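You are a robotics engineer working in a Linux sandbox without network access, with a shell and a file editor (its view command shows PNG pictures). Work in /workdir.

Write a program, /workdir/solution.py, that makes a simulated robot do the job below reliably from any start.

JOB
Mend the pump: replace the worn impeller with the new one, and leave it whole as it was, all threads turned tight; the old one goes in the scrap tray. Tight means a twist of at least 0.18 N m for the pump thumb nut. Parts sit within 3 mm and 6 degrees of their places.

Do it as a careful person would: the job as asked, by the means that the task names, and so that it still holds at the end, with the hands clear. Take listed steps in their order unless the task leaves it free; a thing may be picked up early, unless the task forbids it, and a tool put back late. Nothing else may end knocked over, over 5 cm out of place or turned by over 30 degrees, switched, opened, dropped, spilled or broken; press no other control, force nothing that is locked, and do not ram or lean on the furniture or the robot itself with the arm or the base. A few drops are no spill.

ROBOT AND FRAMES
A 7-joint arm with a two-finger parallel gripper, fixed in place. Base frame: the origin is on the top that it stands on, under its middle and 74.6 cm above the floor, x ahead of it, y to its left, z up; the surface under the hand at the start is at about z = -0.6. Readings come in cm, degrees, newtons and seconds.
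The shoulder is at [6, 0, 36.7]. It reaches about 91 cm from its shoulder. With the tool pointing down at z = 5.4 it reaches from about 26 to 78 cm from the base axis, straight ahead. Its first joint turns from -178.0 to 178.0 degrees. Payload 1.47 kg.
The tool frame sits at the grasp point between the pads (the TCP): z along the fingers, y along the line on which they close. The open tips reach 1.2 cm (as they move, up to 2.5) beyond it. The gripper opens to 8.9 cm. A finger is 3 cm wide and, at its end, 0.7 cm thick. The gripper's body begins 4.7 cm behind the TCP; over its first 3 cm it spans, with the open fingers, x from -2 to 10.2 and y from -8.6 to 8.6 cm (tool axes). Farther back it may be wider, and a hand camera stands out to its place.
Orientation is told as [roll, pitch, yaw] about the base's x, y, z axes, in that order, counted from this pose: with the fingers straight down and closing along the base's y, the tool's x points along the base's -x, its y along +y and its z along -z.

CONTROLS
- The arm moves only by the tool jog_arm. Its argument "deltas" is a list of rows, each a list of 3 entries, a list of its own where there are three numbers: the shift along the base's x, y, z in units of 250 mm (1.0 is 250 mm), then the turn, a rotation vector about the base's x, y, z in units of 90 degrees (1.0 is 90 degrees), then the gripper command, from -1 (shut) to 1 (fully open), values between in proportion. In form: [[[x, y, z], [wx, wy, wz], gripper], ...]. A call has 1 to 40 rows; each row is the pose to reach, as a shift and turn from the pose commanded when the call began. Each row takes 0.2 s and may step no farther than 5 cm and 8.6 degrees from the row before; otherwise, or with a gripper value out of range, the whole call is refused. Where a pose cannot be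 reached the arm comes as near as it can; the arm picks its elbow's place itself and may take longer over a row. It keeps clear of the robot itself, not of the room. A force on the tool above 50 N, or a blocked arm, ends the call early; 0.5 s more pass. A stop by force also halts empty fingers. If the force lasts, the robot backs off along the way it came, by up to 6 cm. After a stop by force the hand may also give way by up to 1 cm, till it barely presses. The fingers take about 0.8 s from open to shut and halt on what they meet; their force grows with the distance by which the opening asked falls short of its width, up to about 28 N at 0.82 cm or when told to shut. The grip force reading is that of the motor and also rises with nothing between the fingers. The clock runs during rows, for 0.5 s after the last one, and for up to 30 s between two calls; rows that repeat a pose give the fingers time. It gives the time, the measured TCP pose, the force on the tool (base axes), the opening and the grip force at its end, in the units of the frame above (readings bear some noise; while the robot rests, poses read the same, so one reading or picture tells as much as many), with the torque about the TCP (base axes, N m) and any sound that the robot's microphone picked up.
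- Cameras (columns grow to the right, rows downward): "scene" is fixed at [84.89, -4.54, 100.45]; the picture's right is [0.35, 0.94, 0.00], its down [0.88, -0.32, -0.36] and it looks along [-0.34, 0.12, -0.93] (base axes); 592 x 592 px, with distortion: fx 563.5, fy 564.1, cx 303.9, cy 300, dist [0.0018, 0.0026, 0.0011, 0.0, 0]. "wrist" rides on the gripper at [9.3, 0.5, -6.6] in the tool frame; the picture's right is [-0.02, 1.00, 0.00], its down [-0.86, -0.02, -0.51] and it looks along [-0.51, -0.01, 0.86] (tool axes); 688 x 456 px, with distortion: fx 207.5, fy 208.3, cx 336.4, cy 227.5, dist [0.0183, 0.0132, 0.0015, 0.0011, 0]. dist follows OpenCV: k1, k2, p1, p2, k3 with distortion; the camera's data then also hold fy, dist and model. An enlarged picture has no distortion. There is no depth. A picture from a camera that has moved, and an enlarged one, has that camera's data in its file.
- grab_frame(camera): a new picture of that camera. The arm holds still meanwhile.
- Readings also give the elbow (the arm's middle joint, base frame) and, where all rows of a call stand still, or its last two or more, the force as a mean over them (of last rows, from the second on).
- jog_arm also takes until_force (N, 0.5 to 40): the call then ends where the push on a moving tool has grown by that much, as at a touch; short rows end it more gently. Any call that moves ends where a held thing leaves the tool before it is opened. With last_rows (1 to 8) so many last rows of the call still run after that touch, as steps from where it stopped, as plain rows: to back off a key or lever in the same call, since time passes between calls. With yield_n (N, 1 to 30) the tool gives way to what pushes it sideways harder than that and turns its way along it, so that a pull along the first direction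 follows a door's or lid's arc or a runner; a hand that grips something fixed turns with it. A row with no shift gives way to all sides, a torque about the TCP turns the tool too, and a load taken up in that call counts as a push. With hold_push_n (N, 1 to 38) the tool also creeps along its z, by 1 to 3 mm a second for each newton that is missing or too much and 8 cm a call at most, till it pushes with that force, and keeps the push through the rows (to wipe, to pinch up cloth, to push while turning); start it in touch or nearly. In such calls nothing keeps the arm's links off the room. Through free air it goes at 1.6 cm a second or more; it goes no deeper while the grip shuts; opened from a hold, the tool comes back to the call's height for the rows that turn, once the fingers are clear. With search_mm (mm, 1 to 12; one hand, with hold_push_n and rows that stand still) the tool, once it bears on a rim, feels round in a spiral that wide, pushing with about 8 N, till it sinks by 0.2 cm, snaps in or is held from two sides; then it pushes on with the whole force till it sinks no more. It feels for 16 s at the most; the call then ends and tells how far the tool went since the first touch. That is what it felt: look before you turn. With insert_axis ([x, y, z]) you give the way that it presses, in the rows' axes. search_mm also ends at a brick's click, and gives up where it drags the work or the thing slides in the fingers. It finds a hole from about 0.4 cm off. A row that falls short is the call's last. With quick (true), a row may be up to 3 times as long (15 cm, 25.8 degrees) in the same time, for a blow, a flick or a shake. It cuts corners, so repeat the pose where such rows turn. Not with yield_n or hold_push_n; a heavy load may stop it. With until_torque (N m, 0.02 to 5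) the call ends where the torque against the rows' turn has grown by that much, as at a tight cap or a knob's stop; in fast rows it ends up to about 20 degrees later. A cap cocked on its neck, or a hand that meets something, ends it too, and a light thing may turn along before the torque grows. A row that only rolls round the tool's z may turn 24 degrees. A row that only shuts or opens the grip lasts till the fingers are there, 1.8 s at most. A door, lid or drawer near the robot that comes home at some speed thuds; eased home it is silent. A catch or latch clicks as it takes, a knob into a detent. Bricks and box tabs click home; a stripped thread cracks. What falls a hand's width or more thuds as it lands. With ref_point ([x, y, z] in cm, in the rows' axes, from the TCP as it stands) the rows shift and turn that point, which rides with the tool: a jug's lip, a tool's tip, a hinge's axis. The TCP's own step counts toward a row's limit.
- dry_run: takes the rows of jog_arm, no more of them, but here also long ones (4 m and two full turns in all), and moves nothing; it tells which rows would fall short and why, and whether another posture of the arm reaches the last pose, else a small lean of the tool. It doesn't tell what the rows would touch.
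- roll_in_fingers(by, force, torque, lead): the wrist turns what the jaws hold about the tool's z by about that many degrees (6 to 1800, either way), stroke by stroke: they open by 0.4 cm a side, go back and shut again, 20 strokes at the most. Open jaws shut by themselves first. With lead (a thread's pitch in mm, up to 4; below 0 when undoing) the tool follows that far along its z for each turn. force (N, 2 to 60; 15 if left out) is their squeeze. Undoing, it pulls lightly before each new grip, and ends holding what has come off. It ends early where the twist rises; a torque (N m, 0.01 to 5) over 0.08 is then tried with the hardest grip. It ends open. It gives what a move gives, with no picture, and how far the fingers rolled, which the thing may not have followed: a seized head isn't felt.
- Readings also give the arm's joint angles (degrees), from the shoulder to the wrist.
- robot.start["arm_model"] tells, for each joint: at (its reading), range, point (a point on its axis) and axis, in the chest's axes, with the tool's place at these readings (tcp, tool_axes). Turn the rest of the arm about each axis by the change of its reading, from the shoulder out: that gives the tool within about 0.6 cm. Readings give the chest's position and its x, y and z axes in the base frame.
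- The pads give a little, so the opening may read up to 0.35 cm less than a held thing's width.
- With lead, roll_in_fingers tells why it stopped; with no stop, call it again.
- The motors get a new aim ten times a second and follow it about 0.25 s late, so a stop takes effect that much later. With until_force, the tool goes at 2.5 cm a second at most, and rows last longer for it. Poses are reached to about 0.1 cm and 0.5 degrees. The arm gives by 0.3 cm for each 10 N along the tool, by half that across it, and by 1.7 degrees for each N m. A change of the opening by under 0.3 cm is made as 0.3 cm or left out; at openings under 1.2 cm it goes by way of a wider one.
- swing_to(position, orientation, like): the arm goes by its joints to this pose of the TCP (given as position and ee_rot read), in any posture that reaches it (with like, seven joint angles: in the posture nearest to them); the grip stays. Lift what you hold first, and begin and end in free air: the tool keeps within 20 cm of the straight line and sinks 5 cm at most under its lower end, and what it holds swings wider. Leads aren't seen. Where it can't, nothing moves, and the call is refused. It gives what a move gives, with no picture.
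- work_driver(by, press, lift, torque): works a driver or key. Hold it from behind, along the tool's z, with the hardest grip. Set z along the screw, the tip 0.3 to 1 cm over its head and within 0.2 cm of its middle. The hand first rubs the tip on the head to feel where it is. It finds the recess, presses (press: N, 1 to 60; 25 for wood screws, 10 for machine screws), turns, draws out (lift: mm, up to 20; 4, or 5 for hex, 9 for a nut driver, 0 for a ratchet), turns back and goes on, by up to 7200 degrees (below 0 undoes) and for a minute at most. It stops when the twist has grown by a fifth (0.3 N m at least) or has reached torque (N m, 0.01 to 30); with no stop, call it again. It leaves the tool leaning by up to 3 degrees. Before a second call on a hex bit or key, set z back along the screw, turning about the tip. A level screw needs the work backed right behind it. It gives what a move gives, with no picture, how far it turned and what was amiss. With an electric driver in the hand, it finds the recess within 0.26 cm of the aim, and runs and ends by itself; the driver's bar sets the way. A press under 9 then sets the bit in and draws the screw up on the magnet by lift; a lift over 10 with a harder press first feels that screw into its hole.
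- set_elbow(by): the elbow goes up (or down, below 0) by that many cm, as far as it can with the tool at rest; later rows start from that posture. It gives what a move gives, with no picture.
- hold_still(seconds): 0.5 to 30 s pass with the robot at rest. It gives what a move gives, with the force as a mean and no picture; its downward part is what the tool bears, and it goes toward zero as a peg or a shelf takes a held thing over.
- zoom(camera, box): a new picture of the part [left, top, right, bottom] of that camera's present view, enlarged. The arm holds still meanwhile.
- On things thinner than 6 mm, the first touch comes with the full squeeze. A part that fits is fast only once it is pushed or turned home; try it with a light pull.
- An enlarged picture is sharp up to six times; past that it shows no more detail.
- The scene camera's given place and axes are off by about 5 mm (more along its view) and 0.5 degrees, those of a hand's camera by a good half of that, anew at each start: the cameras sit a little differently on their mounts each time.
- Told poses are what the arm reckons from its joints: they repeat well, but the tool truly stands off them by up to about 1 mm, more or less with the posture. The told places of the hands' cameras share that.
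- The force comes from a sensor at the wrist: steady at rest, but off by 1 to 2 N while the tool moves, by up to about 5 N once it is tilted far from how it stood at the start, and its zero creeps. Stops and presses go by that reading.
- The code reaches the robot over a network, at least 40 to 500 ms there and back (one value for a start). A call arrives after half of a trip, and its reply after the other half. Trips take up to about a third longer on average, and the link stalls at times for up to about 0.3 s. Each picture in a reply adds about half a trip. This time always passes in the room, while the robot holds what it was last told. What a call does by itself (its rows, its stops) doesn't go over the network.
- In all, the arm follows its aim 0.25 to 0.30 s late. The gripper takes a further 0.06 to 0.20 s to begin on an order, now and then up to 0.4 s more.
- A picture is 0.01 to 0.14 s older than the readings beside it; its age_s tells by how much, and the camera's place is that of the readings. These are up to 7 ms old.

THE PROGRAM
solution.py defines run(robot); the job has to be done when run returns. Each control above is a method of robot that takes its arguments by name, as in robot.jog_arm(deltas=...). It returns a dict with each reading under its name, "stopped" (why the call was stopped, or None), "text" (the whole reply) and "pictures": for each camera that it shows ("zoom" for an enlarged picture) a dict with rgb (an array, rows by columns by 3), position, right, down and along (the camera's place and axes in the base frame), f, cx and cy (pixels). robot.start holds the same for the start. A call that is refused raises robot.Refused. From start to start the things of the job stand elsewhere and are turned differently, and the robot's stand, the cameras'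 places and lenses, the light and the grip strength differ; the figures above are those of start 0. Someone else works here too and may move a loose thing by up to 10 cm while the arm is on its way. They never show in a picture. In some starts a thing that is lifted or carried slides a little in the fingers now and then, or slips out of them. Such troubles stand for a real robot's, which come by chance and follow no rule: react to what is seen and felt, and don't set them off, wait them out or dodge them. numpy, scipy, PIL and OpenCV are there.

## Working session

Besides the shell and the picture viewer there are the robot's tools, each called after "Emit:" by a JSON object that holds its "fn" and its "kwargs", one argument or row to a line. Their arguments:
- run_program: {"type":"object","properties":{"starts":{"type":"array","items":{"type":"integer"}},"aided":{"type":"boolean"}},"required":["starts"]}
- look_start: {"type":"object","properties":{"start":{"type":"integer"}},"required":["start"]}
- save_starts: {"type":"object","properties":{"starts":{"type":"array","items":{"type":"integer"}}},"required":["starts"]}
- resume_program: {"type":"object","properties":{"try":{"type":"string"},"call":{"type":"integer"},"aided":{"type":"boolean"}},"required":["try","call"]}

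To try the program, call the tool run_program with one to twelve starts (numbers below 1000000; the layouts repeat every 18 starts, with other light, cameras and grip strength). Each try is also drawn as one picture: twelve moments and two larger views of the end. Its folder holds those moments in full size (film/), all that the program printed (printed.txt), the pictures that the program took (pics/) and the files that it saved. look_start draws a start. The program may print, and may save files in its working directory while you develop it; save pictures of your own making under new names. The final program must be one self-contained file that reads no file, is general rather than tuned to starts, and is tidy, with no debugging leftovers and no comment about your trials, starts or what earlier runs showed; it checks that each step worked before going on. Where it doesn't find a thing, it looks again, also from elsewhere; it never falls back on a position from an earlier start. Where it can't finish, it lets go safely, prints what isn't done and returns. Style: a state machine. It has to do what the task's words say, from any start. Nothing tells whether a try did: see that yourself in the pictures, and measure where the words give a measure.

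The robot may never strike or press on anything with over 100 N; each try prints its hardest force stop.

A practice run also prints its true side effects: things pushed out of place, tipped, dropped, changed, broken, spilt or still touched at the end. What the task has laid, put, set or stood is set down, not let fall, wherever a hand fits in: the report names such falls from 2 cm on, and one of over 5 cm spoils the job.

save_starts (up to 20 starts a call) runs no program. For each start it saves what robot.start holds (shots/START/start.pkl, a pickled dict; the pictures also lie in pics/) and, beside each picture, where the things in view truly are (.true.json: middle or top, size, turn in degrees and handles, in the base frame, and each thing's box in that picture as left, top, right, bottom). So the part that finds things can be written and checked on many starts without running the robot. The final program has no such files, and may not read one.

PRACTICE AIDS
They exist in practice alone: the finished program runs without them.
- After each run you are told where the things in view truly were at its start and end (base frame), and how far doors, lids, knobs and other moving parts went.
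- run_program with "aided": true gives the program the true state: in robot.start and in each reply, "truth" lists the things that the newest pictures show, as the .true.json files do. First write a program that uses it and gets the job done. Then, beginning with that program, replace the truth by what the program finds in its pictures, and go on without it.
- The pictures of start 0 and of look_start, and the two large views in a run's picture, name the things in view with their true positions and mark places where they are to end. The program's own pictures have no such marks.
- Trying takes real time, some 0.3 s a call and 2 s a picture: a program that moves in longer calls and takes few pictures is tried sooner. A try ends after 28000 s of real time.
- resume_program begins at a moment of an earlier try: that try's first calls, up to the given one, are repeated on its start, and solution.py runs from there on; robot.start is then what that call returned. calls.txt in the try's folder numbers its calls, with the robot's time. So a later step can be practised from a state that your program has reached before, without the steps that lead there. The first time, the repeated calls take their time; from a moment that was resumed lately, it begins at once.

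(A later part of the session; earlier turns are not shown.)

```bash
cd /workdir && cat runs/029_start1017/pics/000_scene.json; echo; cat runs/029_start1017/pics/000_wrist.json; echo; python3 -c "
import cv2,numpy as np
for n in ('000','004','049'):
    a=cv2.imread(f'runs/029_start1017/pics/{n}_scene.png'); print(a.shape,a.min(),a.max(),a.mean(),np.percentile(a,[50,90,99,99.9]))
a=cv2.imread('runs/029_start1017/pics/004_scene.png').astype(float)
w=cv2.imread('runs/029_start1017/pics/000_wrist.png')
b=np.clip(a*25,0,255).astype('uint8')
o=np.zeros((592,592+688,3),'uint8');o[:,:592]=b;o[:456,592:]=w
cv2.imwrite('tmp/dark.png',o)
"; ls shots | tr '\n' ' '; for d in runs/*_start{9,81,27,45,63,99}; do [ -d $d ] && echo $d && cat $d/pics/000_scene.json && echo; done
```

```text
{"position": [38.74, -17.02, 138.06], "right": [0.9753, -0.2208, 0.0], "down": [-0.2153, -0.9512, -0.2212], "along": [0.0488, 0.2158, -0.9752], "f": 770.6, "cx": 303.9, "cy": 303.7, "fy": 772.0, "dist": [-0.0522, 0.0216, 0.0003, -0.0011, 0], "model": "radial", "age_s": 0.119}
{"position": [31.8, -29.23, 39.64], "right": [-0.0017, 0.9997, -0.0247], "down": [0.8753, 0.0134, 0.4834], "along": [0.4836, -0.0207, -0.875], "f": 224.8, "cx": 356.1, "cy": 224.7, "fy": 225.0, "dist": [-0.0481, 0.0073, 0.0011, 0.0001, 0], "model": "radial", "age_s": 0.096}
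(592, 592, 3) 0 102 0.531564820732895 [0. 2. 3. 4.]
(592, 592, 3) 0 100 0.53082104486243 [0. 2. 3. 4.]
(592, 592, 3) 0 99 0.5282045136352569 [0. 2. 3. 4.]
0 1 10 11 12 13 14 15 16 17 18 19 2 3 4 5 6 7 8 9 runs/009_start9
{"position": [57.45, -6.29, 100.26], "right": [0.6968, 0.7172, 0.0], "down": [0.6968, -0.677, -0.2371], "along": [-0.17, 0.1652, -0.9715], "f": 613.7, "cx": 307.5, "cy": 284.5, "fy": 611.8, "dist": [-0.0182, 0.0147, -0.0019, -0.0012, 0], "model": "radial", "age_s": 0.083}
runs/011_start9
{"position": [57.45, -6.29, 100.26], "right": [0.6968, 0.7172, 0.0], "down": [0.6968, -0.677, -0.2371], "along": [-0.17, 0.1652, -0.9715], "f": 613.7, "cx": 307.5, "cy": 284.5, "fy": 611.8, "dist": [-0.0182, 0.0147, -0.0019, -0.0012, 0], "model": "radial", "age_s": 0.083}
runs/015_start9
{"position": [57.45, -6.29, 100.26], "right": [0.6968, 0.7172, 0.0], "down": [0.6968, -0.677, -0.2371], "along": [-0.17, 0.1652, -0.9715], "f": 613.7, "cx": 307.5, "cy": 284.5, "fy": 611.8, "dist": [-0.0182, 0.0147, -0.0019, -0.0012, 0], "model": "radial", "age_s": 0.083}
runs/017_start9
{"position": [57.45, -6.29, 100.26], "right": [0.6968, 0.7172, 0.0], "down": [0.6968, -0.677, -0.2371], "along": [-0.17, 0.1652, -0.9715], "f": 613.7, "cx": 307.5, "cy": 284.5, "fy": 611.8, "dist": [-0.0182, 0.0147, -0.0019, -0.0012, 0], "model": "radial", "age_s": 0.083}
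runs/018_start9
{"position": [57.45, -6.29, 100.26], "right": [0.6968, 0.7172, 0.0], "down": [0.6968, -0.677, -0.2371], "along": [-0.17, 0.1652, -0.9715], "f": 613.7, "cx": 307.5, "cy": 284.5, "fy": 611.8, "dist": [-0.0182, 0.0147, -0.0019, -0.0012, 0], "model": "radial", "age_s": 0.083}
runs/024_start9
{"position": [57.45, -6.29, 100.26], "right": [0.6968, 0.7172, 0.0], "down": [0.6968, -0.677, -0.2371], "along": [-0.17, 0.1652, -0.9715], "f": 613.7, "cx": 307.5, "cy": 284.5, "fy": 611.8, "dist": [-0.0182, 0.0147, -0.0019, -0.0012, 0], "model": "radial", "age_s": 0.083}
runs/027_start81
{"position": [52.08, -10.2, 100.2], "right": [0.9319, 0.3627, 0.0], "down": [0.3515, -0.9031, -0.2466], "along": [-0.0895, 0.2298, -0.9691], "f": 622.5, "cx": 301.8, "cy": 286.3, "fy": 619.2, "dist": [-0.0605, 0.015, 0.0012, -0.0016, 0], "model": "radial", "age_s": 0.021}
```

View /workdir/tmp/dark.png

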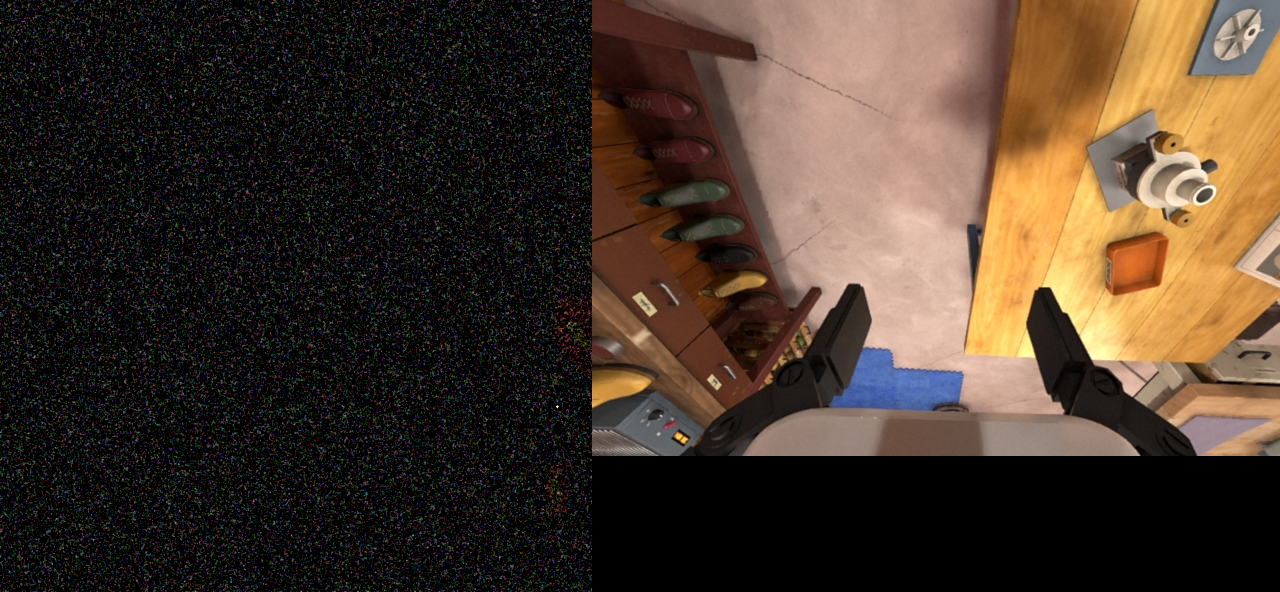

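```bash
cd /workdir && cat src/20_arm.py
```

```text
# ---------------------------------------------------------------- arm

POINTING_DOWN = np.diag([-1.0, 1.0, -1.0])
SHOULDER = np.array([6.0, 0.0, 36.7])
STAND = Shape(Slab(13.7, 22.0, 0.0, 10.2))
PALM = Slab(6.1, 8.6, -12.0, -4.7, at=(4.1, 0))
WIDE_OPEN = 8.9
FINGER_HALF_WIDTH = 1.5
PLAY = 0.8                      # by how much the open fingers are wider than the thing between them
STANDOFF = 6.0                  # from how far the tool goes at a thing along its own axis
GIVE, SIDE_GIVE = 0.035, 0.025  # cm for each N on the tool
# Balls that cover the hand behind the fingers: middle in the tool frame, and radius.
HAND = np.array([[9.3, 0, -7.5, 2.7], [5, 0, -7.3, 2.6], *([0, y, -7.3, 2.6] for y in (-6, -2, 2, 6)),
                 [0, -2.5, -12, 4], [0, 2.5, -12, 4], [0, 0, -18, 4.5], [0, 0, -24.7, 5.5]])


class Trouble(Exception):
    """A step did not work out."""


class OutOfReach(Trouble):
    """The arm's joints do not allow a move."""


class Slipped(Trouble):
    """The held part has left the fingers."""


def tip_length(opening):
    """How far the fingertips, which swing on links, reach beyond the TCP."""
    return np.sqrt(5.5 ** 2 - (opening / 2 - 0.9) ** 2) - 3.004


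def finger_room(width, play=PLAY):
    """Points, in the tool frame, that fill the room the fingers need to take a thing so wide."""
    x, side, back, share = np.meshgrid(np.linspace(-FINGER_HALF_WIDTH, FINGER_HALF_WIDTH, 9), (-1, 1),
                                       (0, 0.4, 0.8, 1.3, 2, 3, 4, 5), (0, 0.5, 1))
    y = side * (width / 2 + 0.15 + share * (play / 2 + 0.55 + 0.1 * back ** 2))
    return np.stack([x, y, tip_length(width) - back], axis=-1).reshape(-1, 3)


def bearing(point):
    return azimuth(point - SHOULDER)


def stance(at, yaw, lean=0.0):
    """A tool pose that points down but for a lean about the line on which the fingers close."""
    return Pose(at, turn(UP * yaw) @ turn([0, lean, 0]) @ POINTING_DOWN)


def rolled(at, angle=0.0):
    """The upright tool pose with the last joint at this angle from the middle of its range."""
    return stance(at, bearing(at) + 180 + angle)


def roll(tool):
    return wrap(azimuth(tool.rot[:, 1]) + 90 - bearing(tool.at))


def leaning(tool):
    return tool.tilt < 173


def raised(tool, z):
    return Pose(at_height(tool.at, z), tool.rot)


def backed(tool, distance=STANDOFF):
    return tool.shifted(-distance * tool.rot[:, 2])


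def wrist(tool):
    along, outward = tool.rot[:, 2], heading(bearing(tool.at))
    return tool.at - 24.7 * along - 7.6 * unit(outward - along * (outward @ along))


def hand_balls(tool):
    return np.array([*tool.world(HAND[:, :3]), wrist(tool)]), np.array([*HAND[:, 3], 6.5])


def reachable(tool):
    return 15.5 < np.linalg.norm(wrist(tool) - SHOULDER) < 63.5 and abs(roll(tool)) < 155


def within_reach(point):
    """The nearest point over which the upright tool can roll freely."""
    return at_height(SHOULDER + np.clip(apart(point, SHOULDER), 27, 66) * heading(bearing(point)), point[2])


def upright(tool):
    """The pose from which the tool leans into this one."""
    return stance(within_reach(tool.at), azimuth(tool.rot[:, 1]) - 90)


def crossing(start, end):
    """The corners of a way that leans only on the spot, as leaning while rolling winds the wrist up."""
    return [start, *(upright(tool) for tool in (start, end) if leaning(tool)), end]


def turn_between(start, end):
    return Rotation.from_matrix(end @ start.T).as_rotvec(degrees=True)


def line(start, end, pace, turning=7.0):
    """The poses, one for each row, of a straight move that keeps the last joint within its range."""
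    spin = bearing(end.at) + roll(end) - bearing(start.at) - roll(start)
    tip = turn_between(start.rot, turn(-UP * spin) @ end.rot)
    rows = max(np.linalg.norm(end.at - start.at) / pace, np.linalg.norm([spin, *tip]) / turning, 1)
    return [Pose(start.at + t * (end.at - start.at), turn(UP * t * spin) @ turn(t * tip) @ start.rot)
            for t in np.linspace(0, 1, int(np.ceil(rows - 1e-6)) + 1)[1:]]


def path(corners, *paces):
    return [pose for start, end in zip(corners, corners[1:]) for pose in line(start, end, *paces)]


class Arm:
    """Moves, grips and feels. tool is the measured pose, aim the one that the robot was told."""

    def __init__(self, robot):
        self.robot = robot
        self.read(robot.start)
        self.aim, self.asked, self.idle, self.holding = self.tool, self.opening, self.force, False

    def read(self, reply):
        rot = Rotation.from_euler("xyz", reply["ee_rot"], degrees=True).as_matrix()
        self.tool = Pose(reply["position"], rot @ POINTING_DOWN)
        self.force, self.joints = np.array(reply["wrist_force"], float), reply["joint angles"]
        self.twist, self.opening = reply["ft_torque"][2], reply["gripper_width"]
        dev_reply(self, reply)  #DEV
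        return reply["stopped"]

    @property
    def load(self):
        """The force on the tool, less what the sensor last read in free air."""
        return self.force - self.idle

    @property
    def wound_up(self):
        """Whether the posture, with the tool upright, leaves a joint too little of its range."""
        limits = (160, 160, 100) if self.holding else (125, 125, 25)
        return (np.abs([self.joints[0], self.joints[2], self.joints[6] + roll(self.tool)]) > limits).any()

    def rows(self, poses):
        rows, last = [], np.zeros(3)
        for pose in poses:
            vector = turn_between(self.aim.rot, pose.rot)
            if np.linalg.norm(vector - last) > 180:
                vector *= 1 - 360 / np.linalg.norm(vector)
            last = vector
            rows.append([((pose.at - self.aim.at) / 25).tolist(), (vector / 90).tolist(),
                         float(min(2 * self.asked / WIDE_OPEN - 1, 1))])
        return rows

    def send(self, poses, **stops):
        reply = self.robot.jog_arm(deltas=self.rows(poses), **stops)
        stopped, short = self.read(reply), "out of reach" in reply["text"]
        self.aim = self.tool if stopped or short else poses[-1]
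        if short and not stopped and np.linalg.norm(self.tool.at - poses[-1].at) > 0.3:
            raise OutOfReach("the arm does not reach that far")
        return stopped

    def follow(self, poses, **stops):
        """Runs through the poses. Gives the reason if the robot stopped on the way."""
        opening, stopped = self.opening, None
        while poses and not stopped:
            stopped, poses = self.send(poses[:40], **stops), poses[40:]
        if self.holding and self.opening < opening - 0.3:
            self.send([self.aim] * 4)
        if self.holding and self.opening < 0.5:
            self.holding = False
            raise Slipped("it slipped out of the fingers")
        return stopped

    def arrive(self, poses, **stops):
        """Runs through the poses, which lie in free air, and checks that the last one is reached."""
        stopped = self.follow(poses, **stops)
        error = self.tool.at - poses[-1].at
        if stopped or np.linalg.norm(error) > 1.0:
            self.aim = self.tool
            raise Trouble(f"the arm did not get to {poses[-1].at.round(1)}")
        self.aim = Pose(self.aim.at + error / 2, turn(turn_between(self.aim.rot, self.tool.rot) / 2) @ self.aim.rot)
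        self.idle = self.force

    def move(self, *goals):
        """Goes by way of the goals, with a short rest at each."""
        self.arrive(path([self.aim, *np.repeat(goals, 2)], 2.0 if self.holding else 3.5))

    def creep(self, *goals):
        """Goes by way of the goals, slowly enough to stop at a touch."""
        self.arrive(path([self.aim, *goals], 1.5), until_force=5)

    def settle(self, goal):
        """Goes to the goal as exactly as the play of the joints allows."""
        for _ in range(3):
            self.move(goal)
            if apart(self.tool.world(UP * 3), goal.world(UP * 3)) < 0.07:
                return

    def rise(self, z):
        if self.tool.at[2] < z - 0.5:
            self.move(raised(self.aim, z))

    def route(self, goal, z):
        """The corners of the way up to the height z and across to over the goal."""
        corners = crossing(*(raised(tool, max(tool.at[2], z)) for tool in (self.aim, goal)))
        return corners if self.aim.at[2] < z - 0.5 else corners[1:]

    def travel(self, goal, z):
        """Goes up to the height z and across, and feels its way down to the goal."""
        self.move(*self.route(goal, z))
        if goal.at[2] < z - 0.5 and self.feel(goal.at[2]):
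            raise Trouble("something is in the hand's way")

    def can_travel(self, goal, z):
        """Asks the robot whether it gets to the goal, from above and at last along the tool."""
        poses = path([self.aim, *self.route(backed(goal), z), backed(goal), goal], 10, 25)
        return "fall short" not in self.robot.dry_run(deltas=self.rows(poses))["text"]

    def tool_at(self, joints):
        """The tool's pose with the joints at these angles."""
        model = self.robot.start["arm_model"]
        tool = Pose(model["tcp"], np.transpose(model["tool_axes"]))
        for point, axis, angle in reversed([*zip(model["point"], model["axis"], joints - model["at"])]):
            rot = turn(angle * np.array(axis))
            tool = Pose(point + rot @ (tool.at - point), rot @ tool.rot)
        return tool.shifted(self.robot.start["chest position"])

    def swing_to(self, tool, joints):
        angles = Rotation.from_matrix(tool.rot @ POINTING_DOWN).as_euler("xyz", degrees=True)
        stopped = self.read(self.robot.swing_to(position=tool.at.tolist(), orientation=angles.tolist(),
                                                like=joints.tolist()))
        self.aim = self.tool if stopped else tool

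    def swing(self, at):
        """Goes by the joints, in stages if need be, to a posture with the elbow up and the wrist unwound."""
        posture = np.array([bearing(at), -10, 0, 120, 0, 70, 0])
        try:
            self.swing_to(rolled(at), posture)
        except self.robot.Refused:
            for joints in np.linspace(self.joints, posture, 11)[1:]:
                tool = self.tool_at(joints)
                with suppress(self.robot.Refused):
                    self.swing_to(raised(tool, max(tool.at[2], at[2])), joints)

    def give_way(self):
        """The sideways shift that takes the side load off the tool."""
        return SIDE_GIVE * at_height(self.load, 0)

    def strain(self, rise, force, stride=0.35):
        """Goes up or down in small steps, giving way to the side. Tells whether the force held it back."""
        sign, start = np.sign(rise), self.tool.at[2]
        for _ in range(25):
            missing = force + sign * self.load[2]
            if missing <= 0:
                return True
            if sign * (self.tool.at[2] - start) >= abs(rise):
                return False
            step = UP * sign * min(max(GIVE * missing + 0.05, 0.1), stride) + self.give_way()
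            self.follow([self.aim.shifted(step / 2), self.aim.shifted(step)])
        raise Trouble("the arm does not follow")

    def feel(self, z, force=3.0, pace=0.5, way=UP):
        """Goes along the way to the height z. Tells whether something held the tool back with the force."""
        sign, bearing_on, start = np.sign(z - self.tool.at[2]), False, self.aim

        def on_way(height):
            return start.shifted(way * (height - start.at[2]) / way[2])

        while sign * (z - self.tool.at[2]) > 0:
            if not bearing_on:
                stopped = self.follow(line(start, on_way(z), pace), until_force=5)
                self.aim = on_way(self.aim.at[2])
                if not stopped and -sign * self.load[2] < 2:
                    break
            if self.strain(sign * 0.25, force):
                return True
            bearing_on, start = -sign * self.load[2] > 2, self.aim
        return False

    def ease(self):
        """Takes the load off the tool."""
        self.follow(line(self.aim, Pose(self.tool.at, self.aim.rot), 0.4))

    def spin(self, angle, lead=0.0, turning=22.5, **stops):
        """Rolls the tool by the angle, anticlockwise from above, and rises by lead for each turn."""
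        start = self.aim.shifted(self.give_way())
        angles = np.linspace(0, angle, int(np.ceil(abs(angle) / turning)) + 1)
        return self.follow([Pose(start.at + UP * lead * a / 360, turn(-a * start.rot[:, 2]) @ start.rot)
                            for a in angles], **stops)

    def open(self, opening):
        self.asked, self.holding = opening, False
        self.follow([self.aim])

    def grip(self, width, leeway=0.35):
        """Shuts the fingers on something that has to be about so wide."""
        self.open(0.0)
        self.holding = self.opening > 1 and abs(self.opening - width) < leeway
        if not self.holding:
            raise Trouble("the fingers did not get hold of it")

    def release(self):
        if not self.asked:
            self.open(self.opening + PLAY + 0.15)
```

```bash
cd /workdir && cat src/25_bench.py
```

```text
# ---------------------------------------------------------------- parts and bench

ON_PUMP, IN_HAND, LOOSE, LOST, IN_TRAY = "on the pump", "in the hand", "lying loose", "not located", "in the tray"
SCREWED, PRESSED, LAID = "screwed", "pressed", "laid"
LEANS = np.arange(-30, 56, 5)  # at which the hand stays clear of the table
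LOW_THINGS = 3.0               # the height of what may lie anywhere on the table
SHIFTED = 12                   # how far from a place a thing is looked for in one go

# A place where the fingers can take a part: its width, its lower and upper end, and how far off the axis it is.
Waist = namedtuple("Waist", "width low high x", defaults=[0.0])


class Part:
    """A part of the pump, its seat there, and where it is now."""

    name = shape = fixing = seat_height = None
    waists = ()      # the usual one first
    tip = None       # how high over its foot the fingertips are in the usual grip
    sides = (90,)    # the tilts with which it can lie on its side
    steady = None    # the tilt from which it settles back on its foot
    symmetry = None  # the turn after which it looks the same; None if it is round
    grips = 15       # the turn from one usual grip to the next
    righting = 200   # the drawback of each further move that it takes to stand it up

    def __init__(self, x=0.0, place=ON_PUMP):
        self.seat, self.place, self.pose = Pose([x, 0, self.seat_height]), place, None
        self.width = self.waists[0].width
        self.askew = min(4.0, np.degrees(0.2 / self.shape.radius))  # the tilt with which it may be put in
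        self.leaving = place == ON_PUMP  # it has yet to come off the pump
        self.fast = False                # it has been fitted and checked
        self.doubtful = False            # it may not be the right way up
        self.proud = 0.0                 # how far it was last seen to stand above its seat
        self.easy_strokes = 0            # for a nut, the strokes that are known to run free

    @property
    def core(self):
        """What of its shape looks the same however it is spun."""
        return self.shape

    @property
    def hull(self):
        """The room that it takes up."""
        return self.shape

    @property
    def middle(self):
        return self.pose.world(self.shape.middle)

    def freedom(self, **others):
        return slack(yaw=4 if self.symmetry else 0, **others)

    def guesses(self, pose):
        """The pose and, where that would show, the same spun a little."""
        return spun(pose, np.arange(-21, 22, 1.5)) if self.symmetry else [pose]

    def trued(self, view, pose):
        """The pose, with the spin put right where the outline does not show it."""
        return pose

    def usual_grasps(self):
        at = self.pose.world(UP * self.tip) + UP * tip_length(self.width * self.pose.size)
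        return [stance(at, self.pose.yaw + turned) for turned in range(0, 360, self.grips)]

    def landings(self, hold, opening):
        """For each of the LEANS, the drawback of setting the part down when it is held so."""
        ups = np.array([np.sin(np.radians(LEANS)), 0 * LEANS, -np.cos(np.radians(LEANS))])
        fingertip = tip_length(opening) * ups[2] - FINGER_HALF_WIDTH * abs(ups[0])
        drops = np.maximum((hold.world(self.shape.corners) @ ups).min(axis=0) - fingertip, 0)
        off = abs(np.degrees(np.arccos(np.clip(hold.rot[:, 2] @ ups, -1, 1))) - [[0], self.sides[:1], [180]])
        moves = np.where(off < [[self.steady], [15], [15]], [[0], [1], [2]], 3)
        return (off + self.righting * moves).min(axis=0) + 20 * drops + 25 * drops ** 2 + 0.3 * abs(LEANS)


class Nut(Part):
    name, shape, fixing, seat_height = "thumb nut", NUT, SCREWED, NUT_Z
    waists, tip, steady = [Waist(2.62, 0.48, 1.73)], 0.6, 17


class Cover(Part):
    name, shape, core, fixing, seat_height = "cover", COVER, ROUND_COVER, LAID, RIM_Z
    waists = [Waist(5.56, 0.4, 3.33), Waist(2.78, 3.33, 6.03), *(Waist(2.12, 0.0, 0.4, x) for x in (6.0, -6.0))]
    tip, sides, steady = 1.1, (118, 139), 60
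    symmetry = grips = 180


class Strainer(Part):
    name, shape, fixing, seat_height = "strainer", STRAINER, LAID, STRAINER_Z
    waists, tip, sides, steady = [Waist(4.45, 0.29, 3.07), Waist(7.6, 0.0, 0.29)], 1.1, (120,), 50
    bars = 18

    def trued(self, view, pose):
        angles = azimuth(pose.local(view.origin)) + np.arange(-50, 51)
        cage = self.width / 2 * heading(angles) + np.arange(1.0, 2.8, 0.05)[:, None, None] * UP
        blue = sample(view.rgb, view.project(pose.world(cage)))[..., 2].mean(axis=0)
        return spun(pose, [azimuth(blue * np.hanning(len(angles)) @ heading(self.bars * angles)) / self.bars])[0]


class Cap(Part):
    name, shape, fixing, seat_height = "shaft cap", CAP, PRESSED, CAP_Z
    waists, tip, steady = [Waist(1.93, 0.0, 1.45)], 0.3, 27


class Impeller(Part):
    core, hull, fixing, seat_height = ROUND_IMPELLER, SWEPT_IMPELLER, PRESSED, IMPELLER_Z
    waists, tip, sides, steady = [Waist(1.75, 0.93, 2.11), Waist(5.8, 0.0, 0.27)], 1.12, (148,), 70


class WornImpeller(Impeller):
    name, shape, righting = "worn impeller", ROUND_IMPELLER, 0


class NewImpeller(Impeller):
    name, shape, symmetry = "new impeller", IMPELLER, 60


class Bench:
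    """Knows what stands where, and what room that leaves for the hand and the part being worked on."""

    def __init__(self, parts, pump, tray, table):
        self.parts, self.pump, self.tray, self.table = parts, pump, tray, table
        self.bad_spots = []

    @property
    def floor(self):
        return self.pump.at[2]

    def pump_shape(self, kind="shape"):
        fitted = [placed(getattr(part, kind), part.seat.at[0], part.seat_height + part.proud / self.pump.size)
                  for part in self.parts if part.place == ON_PUMP]
        return Shape(*BODY.solids, *itertools.chain(*fitted))

    def gap_from(self, part):
        """A function that tells how far points are from all known things but the part."""
        things = [(self.pump_shape("hull"), self.pump), (TRAY, self.tray), (STAND, Pose(np.zeros(3)))]
        things += [(other.hull, other.pose) for other in self.parts
                   if other is not part and other.place in (LOOSE, IN_TRAY)]
        return lambda points: np.min([shape.gap(pose.local(points)) for shape, pose in things], axis=0)

    def risks(self, part, tools):
        """For each tool pose, the drawback of having the hand there; infinite where it does not fit."""
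        balls, radii = (np.array(column) for column in zip(*map(hand_balls, tools)))
        gap = self.gap_from(part)
        gaps = np.minimum(np.minimum(gap(balls), gap(balls + 3 * UP)), balls[..., 2] - self.floor)
        clearances = (gaps - radii).min(axis=1)
        doubts = np.maximum(radii + 1 - self.table.headroom(balls), 0).sum(axis=1)
        return [abs(roll(tool)) / 40 + 8 * max(2.2 - clearance, 0) + 2 * doubt
                if clearance > 0.3 and reachable(tool) else np.inf
                for tool, clearance, doubt in zip(tools, clearances, doubts)]

    def low_way(self, part, hold, start, goal):
        """Tool poses that take the held part to over the goal, as low as what stands in between allows."""
        ends = [raised(tool, self.floor) for tool in (start, goal)]
        tools, gap = [ends[0], *path(crossing(*ends), 1.5)], self.gap_from(part)
        points = np.concatenate([HAND[:, :3], hold.world(part.hull.corners[::2]), finger_room(part.width)[::5]])
        radii, rungs = np.pad(HAND[:, 3], (0, len(points) - len(HAND))), np.arange(0, 28, 0.25)
        needs = []
        for tool in tools:
            swept = tool.world(points) + rungs[:, None, None] * UP
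            gaps = np.minimum(gap(swept), swept[..., 2] - self.floor - LOW_THINGS) - radii
            needs.append(rungs[(gaps < 1.5).any(axis=1)].max() + 0.25)
        ranks = np.arange(len(tools))
        heights = (needs - 1.5 * np.maximum(abs(ranks - ranks[:, None]) - 1, 0)).max(axis=1)
        return [tool.shifted(UP * height) for tool, height in zip(tools, heights)]

    def free_spots(self, part, elbow_room):
        """The best few places for the part on the bare table: roomy, handy and far from its edge."""
        spots, gap = level_grid(self.pump.at, 36, 1.0).reshape(-1, 3), self.gap_from(part)
        limits = [self.table.room(spots) + 1, gap(spots + 0.3 * UP), *(apart(spots, bad) - 3 for bad in self.bad_spots)]
        room = np.min(limits, axis=0) - part.shape.radius
        stretch, distance = abs(apart(spots, SHOULDER) - 46), apart(spots, self.pump.at)
        costs = apart(spots, part.middle) + 0.3 * stretch + 5 * np.maximum(elbow_room - room, 0)
        costs += 2 * np.maximum(10 - self.table.headroom(spots), 0) + 1.5 * np.maximum(33 - self.table.inland(spots), 0)
        costs[(room < 2.5) | (stretch > 18) | (distance < 16)] = np.inf
        best = []
        while len(best) < 3 and np.isfinite(costs).any():
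            best.append(spots[costs.argmin()])
            costs[apart(spots, best[-1]) < 10] = np.inf
        return best

    def set_downs(self, part, hold, opening, spots):
        """The ways, as drawback and tool pose, to set the held part down on one of the spots."""
        drawbacks, options = part.landings(hold, opening), []
        for (rank, at), choice in itertools.product(enumerate(spots), np.argsort(drawbacks)[:9]):
            tools = [stance(at, yaw, LEANS[choice]) for yaw in range(0, 360, 15)]
            tools = [tool.shifted(part.shape.resting(at, tool.carry(hold).rot, hold.size).at - tool.world(hold.at))
                     for tool in tools]
            risks = np.array(self.risks(part, tools))
            if drawbacks[choice] > part.righting > 0:
                # It will have to be turned further, so the hand needs room to lean both ways.
                across = 90 * (abs(hold.rot[1, 2]) > 0.7)
                for lean in LEANS[[0, -1]]:
                    risks += self.risks(part, [stance(at + 3 * UP, yaw + across, lean) for yaw in range(0, 360, 15)])
            options += [(drawbacks[choice] + 4 * rank + risk, tool) for risk, tool in zip(risks, tools)]
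        return options

    def grasps(self, part, play=PLAY):
        """The ways, as drawback, tool pose and width, to pick the part up however it lies."""
        pose, gap, options = part.pose, self.gap_from(part), []

        def has_room(grasp, span):
            fingers, body = finger_room(span, play), grasp.local(pose.world(part.shape.corners))
            points = grasp.world(fingers)
            way_in = np.concatenate([backed(grasp).world(fingers[::4]) + UP * z for z in (0, 3)])
            return (min(part.hull.gap(pose.local(points)).min(), PALM.gap(*body.T).min()) > 0.05
                    and gap(points).min() > play / 4 - 0.1 and gap(way_in).min() > 0.3)

        turns = itertools.product(range(0, 360, 15), (-30, -20, -10, 0, 10, 20, 35, 45, 55))
        tools = [backed(stance(part.middle, azimuth(pose.rot[:, 2]) + turned, lean), 2.2) for turned, lean in turns]
        for tool, risk in zip(tools, self.risks(part, tools)):
            for waist in part.waists if risk < np.inf else ():
                for drawback, grasp, span in sorted(self.bites(part, tool, waist), key=lambda bite: bite[0]):
                    if has_room(grasp, span):
                        options.append((drawback + risk, grasp, span))
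                        break
        return options

    def bites(self, part, tool, waist):
        """The tool slid in the plane of its pads so that they cover enough of the waist, with drawback and width."""
        pose, (width, low, high, offset) = part.pose, waist
        skew = np.degrees(np.arcsin(min(abs(tool.rot[:, 1] @ pose.rot[:, 2]), 1.0)))
        if skew > 25 and part.shape.radius > FINGER_HALF_WIDTH:
            return
        if skew > 45:
            low, high = 0.0, part.shape.height
        span = heading(skew) @ [width, high - low, 0] * pose.size
        points, tip = pose.world(np.linspace([offset, 0, low], [offset, 0, high], 7)), tip_length(span)
        drawback = 1.5 * min(skew, 90 - skew) + 0.3 * (180 - tool.tilt) + 10 * (width != part.width) + 5 * abs(offset)
        for aside, depth in itertools.product(np.linspace(-1.35, 1.35, 19), (-0.2, 0.0, 0.2, 0.4, 0.65, 0.9)):
            grasp = Pose(points.mean(axis=0) + tool.rot @ [aside, 0, depth - tip], tool.rot)
            x, _, z = grasp.local(points).T
            cover = np.clip(np.minimum(tip - z, FINGER_HALF_WIDTH - abs(x)), 0, 0.5).mean()
            lowest = grasp.world(UP * tip)[2] - FINGER_HALF_WIDTH * abs(tool.rot[2, 0])
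            if cover > 0.06 and lowest > self.floor + 0.1:
                landing = part.landings(grasp.relative(pose), span).min()
                yield drawback + 1.5 / cover ** 2 + 3 * abs(aside) + landing, grasp, span

    def tiles(self, point):
        """Places on the table from which to look for a thing that was last at the point, nearest first."""
        grid = level_grid(at_height(point, self.floor), 60, 1.5 * SHIFTED).reshape(-1, 3)
        grid = grid[(apart(grid, self.pump.at) < 50) & (apart(grid, SHOULDER) < 85) & (grid[:, 0] > 10)]
        return sorted(grid, key=lambda tile: apart(tile, point) + 0.2 * apart(tile, self.pump.at))

    def in_tray(self, part):
        middle = self.tray.local(part.middle)
        return (abs(middle - TRAY.middle) < [*TRAY.solids[0].half - 2, 1.0]).all()

    def mistaken(self, part, pose):
        """Whether a match for the part is really another part, or sunk in the pump or the table."""
        corners = pose.world(part.shape.corners)
        others = [(self.pump.carry(other.seat) if other.place == ON_PUMP else other.pose).world(other.shape.middle)
                  for other in self.parts if other.place != LOST and other.shape.radius > part.shape.radius - 0.5]
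        return (any(np.linalg.norm(pose.world(part.shape.middle) - other) < 1.2 for other in others)
                or min(BODY.gap(self.pump.local(corners)).min(), corners[:, 2].min() - self.floor) < -0.38)
```

```bash
cd /workdir && sed -n 1,420p src/30_job.py
```

```text
# ---------------------------------------------------------------- job

TRAVEL_HEIGHT, SEARCH_HEIGHT, SWING_HEIGHT = 20.5, 31.0, 40.0  # of the TCP over the table
STROKE = 135                # the roll to either side with which a nut is turned
TIGHT, TIGHT_AIM = 0.23, 0.3  # the twist that a nut has to take, and the one at which turning ends
PATIENCE = 16               # how often a state is tried for one part
PUSH = 38.0                 # the force that drives a push fit home


class Job:
    """The state machine. Each state is a method that gives the next one."""

    def __init__(self, robot):
        self.robot, self.arm = robot, Arm(robot)
        self.kept = [Nut(STUD_X), Nut(-STUD_X), Cover(), Strainer(), Cap()]
        self.worn, self.spare = WornImpeller(), NewImpeller(place=LOST)
        self.parts = [*self.kept, self.worn, self.spare]
        self.part, self.hold = self.parts[0], None  # the part being worked on, and its pose in the tool frame
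        self.bench = self.mount = None
        self.lens, self.lens_tool = View(robot.start["pictures"]["wrist"]), self.arm.tool
        self.visits = Counter()

    def run(self):
        state = self.survey
        state = dev_begin(self, state)  #DEV
        while state:
            self.visits[state, self.part] += 1
            if self.visits[state, self.part] > PATIENCE and state != self.choose:
                state = self.give_up
            dev_state(self, state)  #DEV
            try:
                state = state()
            except (Trouble, self.robot.Refused) as trouble:
                subject = "bench" if self.mount is None else self.part.name
                print(f"Setback with the {subject} in {state.__name__}: {trouble}.")
                log('TROUBLE', state.__name__, self.part.name, trouble)  #DEV
                if isinstance(trouble, Slipped):
                    self.part.pose, self.part.place = self.arm.tool.carry(self.hold), LOST
                self.part.doubtful = True
                state = self.regroup

    @property
    def ceiling(self):
        return self.bench.floor + TRAVEL_HEIGHT

    @property
    def seat(self):
        return self.bench.pump.carry(self.part.seat)

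    @property
    def unfitted(self):
        return [part for part in (self.spare, *reversed(self.kept)) if not part.fast]

    # ------------------------------------------------------------ looking

    def look(self, point, radius):
        """An enlarged picture from the hand camera of what lies within radius of the point."""
        as_at_start = self.lens_tool.world(self.arm.tool.local(point))
        half = np.clip(radius * self.lens.pixels_per_cm(as_at_start), 38, self.lens.extent / 2)
        middle = np.clip(self.lens.project(as_at_start), half, self.lens.extent - half)
        box = np.concatenate([middle - half, middle + half]).astype(int).tolist()
        reply = self.robot.zoom(camera="wrist", box=box)
        view = View(reply["pictures"]["zoom"], self.mount, self.arm.tool, self.arm.opening)
        if self.arm.holding:
            view.screens = [(self.part.shape, self.arm.tool.carry(self.hold))]
        dev_look(self, reply, view)  #DEV
        return view

    def look_down(self, point, radius, height=TRAVEL_HEIGHT):
        """Takes the hand over the point, or as near as it gets, and looks past what it holds."""
        z = self.bench.floor + height
        aside = 4 + self.part.shape.radius / 2 if self.arm.holding else 0
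        tool = rolled(within_reach(at_height(point - 5 * heading(bearing(point)), z)))
        sides = [tool.shifted(side * tool.rot[:, 1]) for side in (aside, -aside)]
        self.arm.travel(min(sides, key=lambda pose: apart(pose.at, self.arm.tool.at)), z)
        return self.look(point, radius)

    def look_around(self, point, radius):
        """Pictures of the point from four sides, or from as near to these as the hand gets."""
        views, z = [], self.bench.floor + SEARCH_HEIGHT
        self.arm.asked = WIDE_OPEN
        for angle in sorted((-135, -45, 45, 135), reverse=bool(roll(self.arm.aim) > 0)):
            at = rolled(at_height(point, z), angle).world([4, 0, 0])
            self.unwind()
            with suppress(OutOfReach):
                self.arm.travel(rolled(within_reach(at), angle), z)
            views.append(self.look(point, radius))
            views[-1].screens = [(self.bench.pump_shape(), self.bench.pump), (TRAY, self.bench.tray)]
        return views

    def sight_pump(self):
        """Brings the pump's pose up to date."""
        bench, shape, freedom = self.bench, self.bench.pump_shape(), slack(xy=0.5, yaw=3)
        views = [self.look_down(bench.pump.world(UP * RIM_Z), 10)]
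        pose = spot(views, shape, spun(bench.pump, (0, -3, 3, -6, 6)), 1.5, freedom)[0]
        if pose.score < SEEN:
            views = [self.look_down(bench.pump.world(UP * RIM_Z), SHIFTED + 8, SEARCH_HEIGHT)]
            pose = spot(views, shape, spun(bench.pump, range(-60, 61, 5)), SHIFTED, freedom, 3)[0]
        dev_fit(self, 'pump', views, shape, pose, bench.pump)  #DEV
        if pose.score < SEEN:
            raise Trouble("the pump is not to be seen")
        bench.pump = pose

    def sight_pump_closely(self):
        """The same from where the hand is about to work, which cancels most of the arm's own error."""
        bench, shape, freedom = self.bench, self.bench.pump_shape(), slack(xy=0.2, yaw=0.5)
        views = [self.look(bench.pump.world(UP * RIM_Z), 9)]
        pose = refine(views, shape, bench.pump, freedom)
        if pose.score < FOUND:
            pose = best_of([pose, *spot(views, shape, [bench.pump], 1.5, freedom)])
        dev_fit(self, 'pump near', views, None, pose, bench.pump)  #DEV
        if pose.score < HINT:
            raise Trouble("the pump has moved")
        bench.pump = pose

    def sight_tray(self):
        bench = self.bench
        for tile in bench.tiles(bench.tray.at):
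            views = [self.look_down(tile, SHIFTED + 7, SEARCH_HEIGHT)]
            guesses = spun(Pose(tile), range(0, 180, 6))
            pose = spot(views, TRAY, guesses, SHIFTED, slack(xy=0.5, yaw=4, size=0.02), 3)[0]
            dev_fit(self, 'tray', views, TRAY, pose, bench.tray)  #DEV
            if pose.score > FOUND:
                bench.tray = pose
                return
        raise Trouble("the scrap tray is not to be seen")

    def sight_lying(self):
        """Tells whether the part is seen lying where it was left, and brings its pose up to date."""
        part = self.part
        views = [self.look(part.middle, part.shape.radius + 1.5)]
        pose = spot(views, part.shape, part.guesses(part.pose), 1.2, part.freedom(xy=0.5, z=0.01))[0]
        dev_fit(self, part.name + ' lying', views, part.shape, pose, part.pose)  #DEV
        if pose.score > SURE:
            part.pose = pose
        return pose.score > SURE

    def sight_seated(self):
        """Measures how far the part stands above its seat on the pump."""
        part, seat = self.part, self.seat
        views = [self.look(seat.world(part.shape.middle) + UP * part.proud, part.shape.radius + 1)]
        views[0].screens = [(BODY, self.bench.pump)]
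        pose = best_of(refine(views, part.core, seat.shifted(UP * z), slack(xy=0.03, z=0.3))
                       for z in np.arange(0, PIN_TOP - part.seat_height, 0.3))
        dev_fit(self, part.name + ' seated', views, part.shape, pose, seat)  #DEV
        if pose.score < SEEN:
            part.pose, part.place = seat, LOST
            raise Trouble("it is not seen on its seat")
        part.proud = max(pose.at[2] - seat.at[2], 0.0)

    def sight_held(self):
        """Measures how the part sits in the fingers. Tells whether it is seen there, along the tool."""
        part, tool = self.part, self.arm.tool
        taken = tool.carry(Pose(self.hold.at, turn(UP * self.hold.yaw) @ turn([180, 0, 0]), self.hold.size))
        views = [self.look(taken.world(UP * part.shape.height / 3), part.shape.radius + 1.0)]
        views[0].screens = []
        straight = spot(views, part.shape, part.guesses(taken), 0.8, part.freedom(xy=0.2, z=0.2))[0]
        free = refine(views, part.shape, straight, part.freedom(xy=0.2, z=0.2, tilt=4))
        dev_fit(self, part.name + ' held', views, part.shape, straight, taken)  #DEV
        dev_fit(self, part.name + ' free', views, part.shape, free, taken)  #DEV
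        askew = free.score > straight.score + 0.08 and free.relative(straight).tilt > part.askew
        if max(free.score, straight.score) > SEEN:
            self.hold = tool.relative(free if askew else part.trued(views[0], straight))
        return straight.score > SURE and not askew

    def examine(self, point, reach, height):
        """Looks closely for the part, lying any way, within reach of the point and up to height over it."""
        part, core, size = self.part, self.part.core, self.bench.pump.size
        grain, spacing = 0.04 + 0.05 * core.radius, 15 if core.radius > 2 else 22.5
        views = self.look_around(point + UP * (height + core.height) / 2, reach + part.shape.radius + 1)

        def fit(guess):
            return refine(views, core, guess, slack(xy=0.5, z=0.5, tilt=15), np.geomspace(2.5 * grain, 0.05, 5))

        def best(fits):
            dev_examine(self, 'examine', views, point, reach, height, fits)  #DEV
            return best_of([Pose(point), *(pose for pose in fits if not self.bench.mistaken(part, pose))])

        guesses = [core.resting(point + UP * z, rot, size) for z in np.arange(0, height, 5 * grain)
                   for rot in tilted(np.arange(0, 181, spacing), spacing)]
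        pose = best([fit(rough) for rough in search(views, core, guesses, reach, grain, 8)])
        # A stubby part looks much the same from its ends and from the side, so these are tried as well.
        turns = [pose.rot @ rot for rot in tilted((0, 90, 180), 90)]
        guesses = [Pose(pose.world(core.middle) - size * rot @ core.middle, rot, size) for rot in turns]
        guesses += [search(views, core, [guess], 0.7, grain)[0] for guess in guesses]
        pose = best([fit(fit(guess)) for guess in guesses])
        if part.symmetry and pose.score > SEEN:
            guesses = spun(pose, range(0, part.symmetry, 3))
            pose = spot(views, part.shape, guesses, 0.2, part.freedom(xy=0.3, z=0.3, tilt=3))[0]
        dev_fit(self, part.name + ' examined', views, part.shape, pose, part.pose)  #DEV
        return pose

    def sightings(self):
        """Matches for the lost part on top of the pump and on the table, from its last place outward."""
        part, bench = self.part, self.bench
        lowest = IMPELLER_Z if part.fixing == PRESSED else part.seat_height
        tops = [bench.pump.world([x, 0, max(lowest, RIM_Z * bool(x))]) for x in (0, STUD_X, -STUD_X)]
        places = sorted(tops + bench.tiles(part.middle), key=lambda place: np.linalg.norm(place - part.middle))
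        for place in places + bench.tiles(part.middle + 0.75 * SHIFTED):
            if place[2] > bench.floor + 1:
                yield self.examine(place, 3.6, 3.2)
                continue
            views = self.look_around(place, SHIFTED + part.core.radius)
            guesses = [part.core.resting(place + UP * z, rot, bench.pump.size) for z in (0, 0.6)
                       for rot in tilted((0, *part.sides, 180), 15)]
            hints = spot(views, part.core, guesses, SHIFTED, slack(xy=0.5, z=0.3, tilt=8), 24)
            dev_examine(self, 'tile', views, place, SHIFTED, 0, hints)  #DEV
            points = []
            for hint in hints:
                point = at_height(hint.world(part.core.middle), bench.floor)
                wanted = len(points) < (3 if hint.score > HINT else 1)
                if wanted and all(apart(point, other) > 2 for other in points) and not bench.mistaken(part, hint):
                    points.append(point)
                    yield self.examine(point, 1.0 + 0.5 * part.core.radius, 1.0)

    # ------------------------------------------------------------ handling

    def easiest(self, options):
        """Of the options (drawback, tool pose, ...) the best one that the arm gets to, or None."""
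        options = sorted((option for option in options if option[0] < np.inf), key=lambda option: option[0])
        return next((option for option in options[:150] if self.arm.can_travel(option[1], self.ceiling)), None)

    def take(self, tool, width, leeway=0.35):
        """Goes at the part along the tool, from just in front of it, and grips it."""
        arm, along = self.arm, tool.rot[:, 2]
        arm.settle(backed(tool, (tool.at - arm.aim.at) @ along))
        if arm.feel(tool.at[2], way=along):
            if np.linalg.norm(arm.tool.at - tool.at) > 0.4:
                raise Trouble("the fingers met something")
            arm.ease()
        arm.grip(width, leeway)
        self.hold = arm.tool.relative(self.part.pose)
        self.hold.at[1] = tool.local(self.part.pose.at)[1]

    def withdraw(self):
        """Backs the hand out and up, and sets it upright."""
        arm = self.arm
        with suppress(OutOfReach):
            if arm.tool.at[2] < self.ceiling - 1 and leaning(arm.aim):
                arm.move(backed(arm.aim))
            arm.rise(self.ceiling)
            arm.move(upright(arm.aim))
        self.unwind()

    def unwind(self):
        """Mends the arm's posture, high over the bench, if its moves have twisted it."""
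        arm = self.arm
        if arm.wound_up or leaning(arm.aim):
            with suppress(OutOfReach):
                arm.rise(self.bench.floor + SEARCH_HEIGHT)
            arm.swing(at_height((arm.tool.at + self.bench.pump.at) / 2, self.bench.floor + SEARCH_HEIGHT + 3))

    def carry(self, goal):
        """Takes the held part to over the goal, keeping it low so that it would not fall far."""
        self.arm.creep(*self.bench.low_way(self.part, self.hold, self.arm.aim, goal))

    def carry_to(self, spots):
        """Takes the held part to just over the easiest of the spots. Gives the tool pose that sets it down."""
        option = self.easiest(self.bench.set_downs(self.part, self.hold, self.arm.opening, spots))
        if not option:
            raise Trouble("there is no place to set it down")
        log('SET DOWN', option[0], option[1].at, 'roll', roll(option[1]), 'lean', np.degrees(np.arcsin(option[1].rot[2, 0])), 'tilt', option[1].carry(self.hold).tilt)  #DEV
        self.carry(option[1])
        return option[1]

    def set_down(self, tool, place):
        """Lowers the held part till it bears, lets go and looks whether it stands."""
        part, arm = self.part, self.arm
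        if arm.feel(tool.at[2] + 0.8) and arm.tool.at[2] > tool.at[2] + 1.2:
            # Either something lies there or the part has sunk in the fingers: allow for both.
            self.bench.bad_spots.append(tool.at)
            self.hold = arm.tool.relative(tool.carry(self.hold))
            raise Trouble("it bears too early")
        if not arm.feel(self.bench.floor, 2.0, pace=0.15):
            raise Trouble("nothing bears it")
        arm.ease()
        pose = arm.tool.carry(self.hold)
        foot = at_height(pose.world(part.shape.middle), tool.carry(self.hold).world(part.shape.corners)[:, 2].min())
        part.pose, part.place, part.leaving = Pose(foot, turn(UP * pose.yaw), pose.size), LOST, False
        arm.release()
        self.withdraw()
        if not part.doubtful and self.sight_lying():
            part.place = place

    def on_thread(self):
        """Tries the held nut with a light pull."""
        arm, z = self.arm, self.arm.aim.at[2]
        held_back = arm.strain(0.45, 3.0, stride=0.07)
        if held_back:
            arm.follow([raised(arm.aim, z)])
        return held_back

    def regrip(self, angle):
        """Takes the nut anew at this roll. Gives the twist that the sensor read while the fingers were free."""
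        arm = self.arm
        arm.release()
        arm.spin(angle - roll(arm.aim))
        arm.idle, twist = arm.force, arm.twist
        arm.grip(self.part.width * self.seat.size)
        return twist

    # ------------------------------------------------------------ states: getting to know the bench

    def survey(self):
        """Finds the pump, the tray, the new impeller and the bare table, with the arm out of the picture."""
        scene = View(self.robot.start["pictures"]["scene"])
        middle = scene.origin - scene.axes[2] * scene.origin[2] / scene.axes[2, 2]
        side = (-1) ** self.visits[self.survey, self.part]
        self.arm.rise(SWING_HEIGHT)
        self.arm.swing(at_height(SHOULDER + 30 * heading(bearing(middle) + 75 * side), SWING_HEIGHT))
        views = [View(self.robot.grab_frame(camera="scene")["pictures"]["scene"])]
        covers = spot(views, ROUND_COVER, [Pose(middle + UP * RIM_Z)], 45, slack(xy=0.5, size=0.03), 4)
        pump = best_of(spot(views, SHUT_PUMP, spun(cover.shifted(-UP * RIM_Z * cover.size), range(0, 180, 4)), 1.0,
                            slack(xy=0.5, yaw=3, size=0.03))[0] for cover in covers)
        if pump.score < SEEN:
            raise Trouble("the pump is not to be seen")
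        trays = spot(views, TRAY, spun(Pose(middle), range(0, 180, 8)), 50, slack(xy=0.5, yaw=4), 6)
        tray = max(trays, key=lambda pose: pose.score - apart(pose.at, pump.at) / 200)
        spare = spot(views, ROUND_IMPELLER, [Pose(middle + UP * BOARD_HEIGHT)], 45, slack(xy=0.5, tilt=5), 4)[0]
        log('survey', [(p.at, p.score) for p in (pump, tray, spare)])  #DEV
        table = TableMap(views[0], pump, [(pump.at, 16), (tray.at, 11), (spare.at, 11)])
        self.bench, self.spare.pose = Bench(self.parts, pump, tray, table), spare
        return self.measure

    def measure(self):
        """Measures the pump and the hand camera's mount from four sides, and the height by touch."""
        arm, bench, views = self.arm, self.bench, []
        arm.swing(at_height(within_reach(bench.pump.at), SWING_HEIGHT))
        arm.asked = WIDE_OPEN
        for height, angle, aside in ((13, -135, 6), (6, -45, -3), (13, 45, -6), (6, 135, 3)):
            tool = rolled(bench.pump.at + UP * (SHUT_PUMP.height + height), angle)
            arm.move(tool.shifted(aside * tool.rot[:, 1]))
            views.append(self.look(bench.pump.world(UP * 10), 9.5))
        pump, mount = calibrate(views, bench.pump)
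        dev_fit(self, 'pump', views, SHUT_PUMP, pump, bench.pump)  #DEV
        if pump.score < SEEN:
            raise Trouble("the pump is not where it was seen")
        spout = pump.world(UP * SHUT_PUMP.height) + UP * tip_length(0)
        arm.asked = 0.0
        arm.move(rolled(spout + UP * 2.5, 90))
        if not arm.feel(spout[2] - 2.5, pace=0.2):
            raise Trouble("the pump's spout is not where it was seen")
        error = UP * (arm.tool.at[2] - spout[2])
        shift = pump.at + error - bench.pump.at
        bench.pump, self.mount = pump.shifted(error), mount + [*views[0].told[1] @ error, 0, 0, 0]
        log('calibrated', bench.pump.at, bench.pump.yaw, bench.pump.size, self.mount, error)  #DEV
        bench.table.middle, bench.tray = bench.pump.at, bench.tray.shifted(shift)
        self.spare.pose = self.spare.pose.shifted(shift)
        arm.asked = WIDE_OPEN
        self.sight_tray()
        return self.choose

    def choose(self):
        """Decides on the next step from where the parts are."""
        if self.part.place == IN_HAND:
            return self.scrap if self.part is self.worn else self.park
        self.unwind()
        waiting = [part for part in self.parts if part.leaving] + self.unfitted
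        if self.part.place != LOST:
            if not waiting:
                return self.inspect
            self.part = waiting[0]
        return {ON_PUMP: self.grip_fitted, LOOSE: self.fetch, LOST: self.locate}[self.part.place]

    # ------------------------------------------------------------ states: taking apart

    def grip_fitted(self):
        """Grips a part that is on the pump, to take it off or to fit it further."""
        part, arm = self.part, self.arm
        angle = (-STROKE if part.leaving else STROKE) if part.fixing == SCREWED else 0

        def grasp(proud):
            part.pose = self.seat.shifted(UP * proud)
            return min(part.usual_grasps(), key=lambda tool: abs(roll(tool) - angle))

        arm.asked = part.width * self.seat.size + PLAY
        self.sight_pump()
        highest = (PIN_TOP - part.seat_height) * part.doubtful + max(part.shape.height - part.tip, 2.0)
        arm.travel(grasp(highest + 1.0), self.ceiling)
        self.sight_pump_closely()
        self.sight_seated()
        self.take(grasp(part.proud), part.width * self.seat.size)
        part.doubtful = False
        if part.fixing == SCREWED:
            return self.unscrew if part.leaving else self.start_thread
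        return self.pull_off if part.leaving else self.push_on

    def unscrew(self):
        part = self.part
        for _ in range(14):
            self.arm.spin(2 * STROKE, THREAD_PITCH)
            part.proud += THREAD_PITCH * STROKE / 180
            if part.proud > THREAD_LENGTH / 2 and not self.on_thread():
                part.place = IN_HAND
                return self.park
            part.easy_strokes += 1
            self.regrip(-STROKE)
        raise Trouble("it does not come off")

    def pull_off(self):
        part, arm = self.part, self.arm
        seated = arm.tool.at[2]
        if arm.feel(seated + PIN_TOP - part.seat_height + 0.4, 18.0, pace=0.3) or arm.load[2] < -5:
            arm.feel(seated - 0.5)
            raise Trouble("it does not come off")
        part.place = IN_HAND
        return self.choose

    def park(self):
        stands = self.part.landings(self.hold, self.arm.opening).min() < 15
        self.set_down(self.carry_to(self.bench.free_spots(self.part, 6 if stands else 12)), LOOSE)
        return self.choose

    def scrap(self):
        bench = self.bench
        if self.part.doubtful:
            self.sight_tray()
        middle = at_height(bench.tray.at, bench.floor + TRAY_FLOOR)
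```

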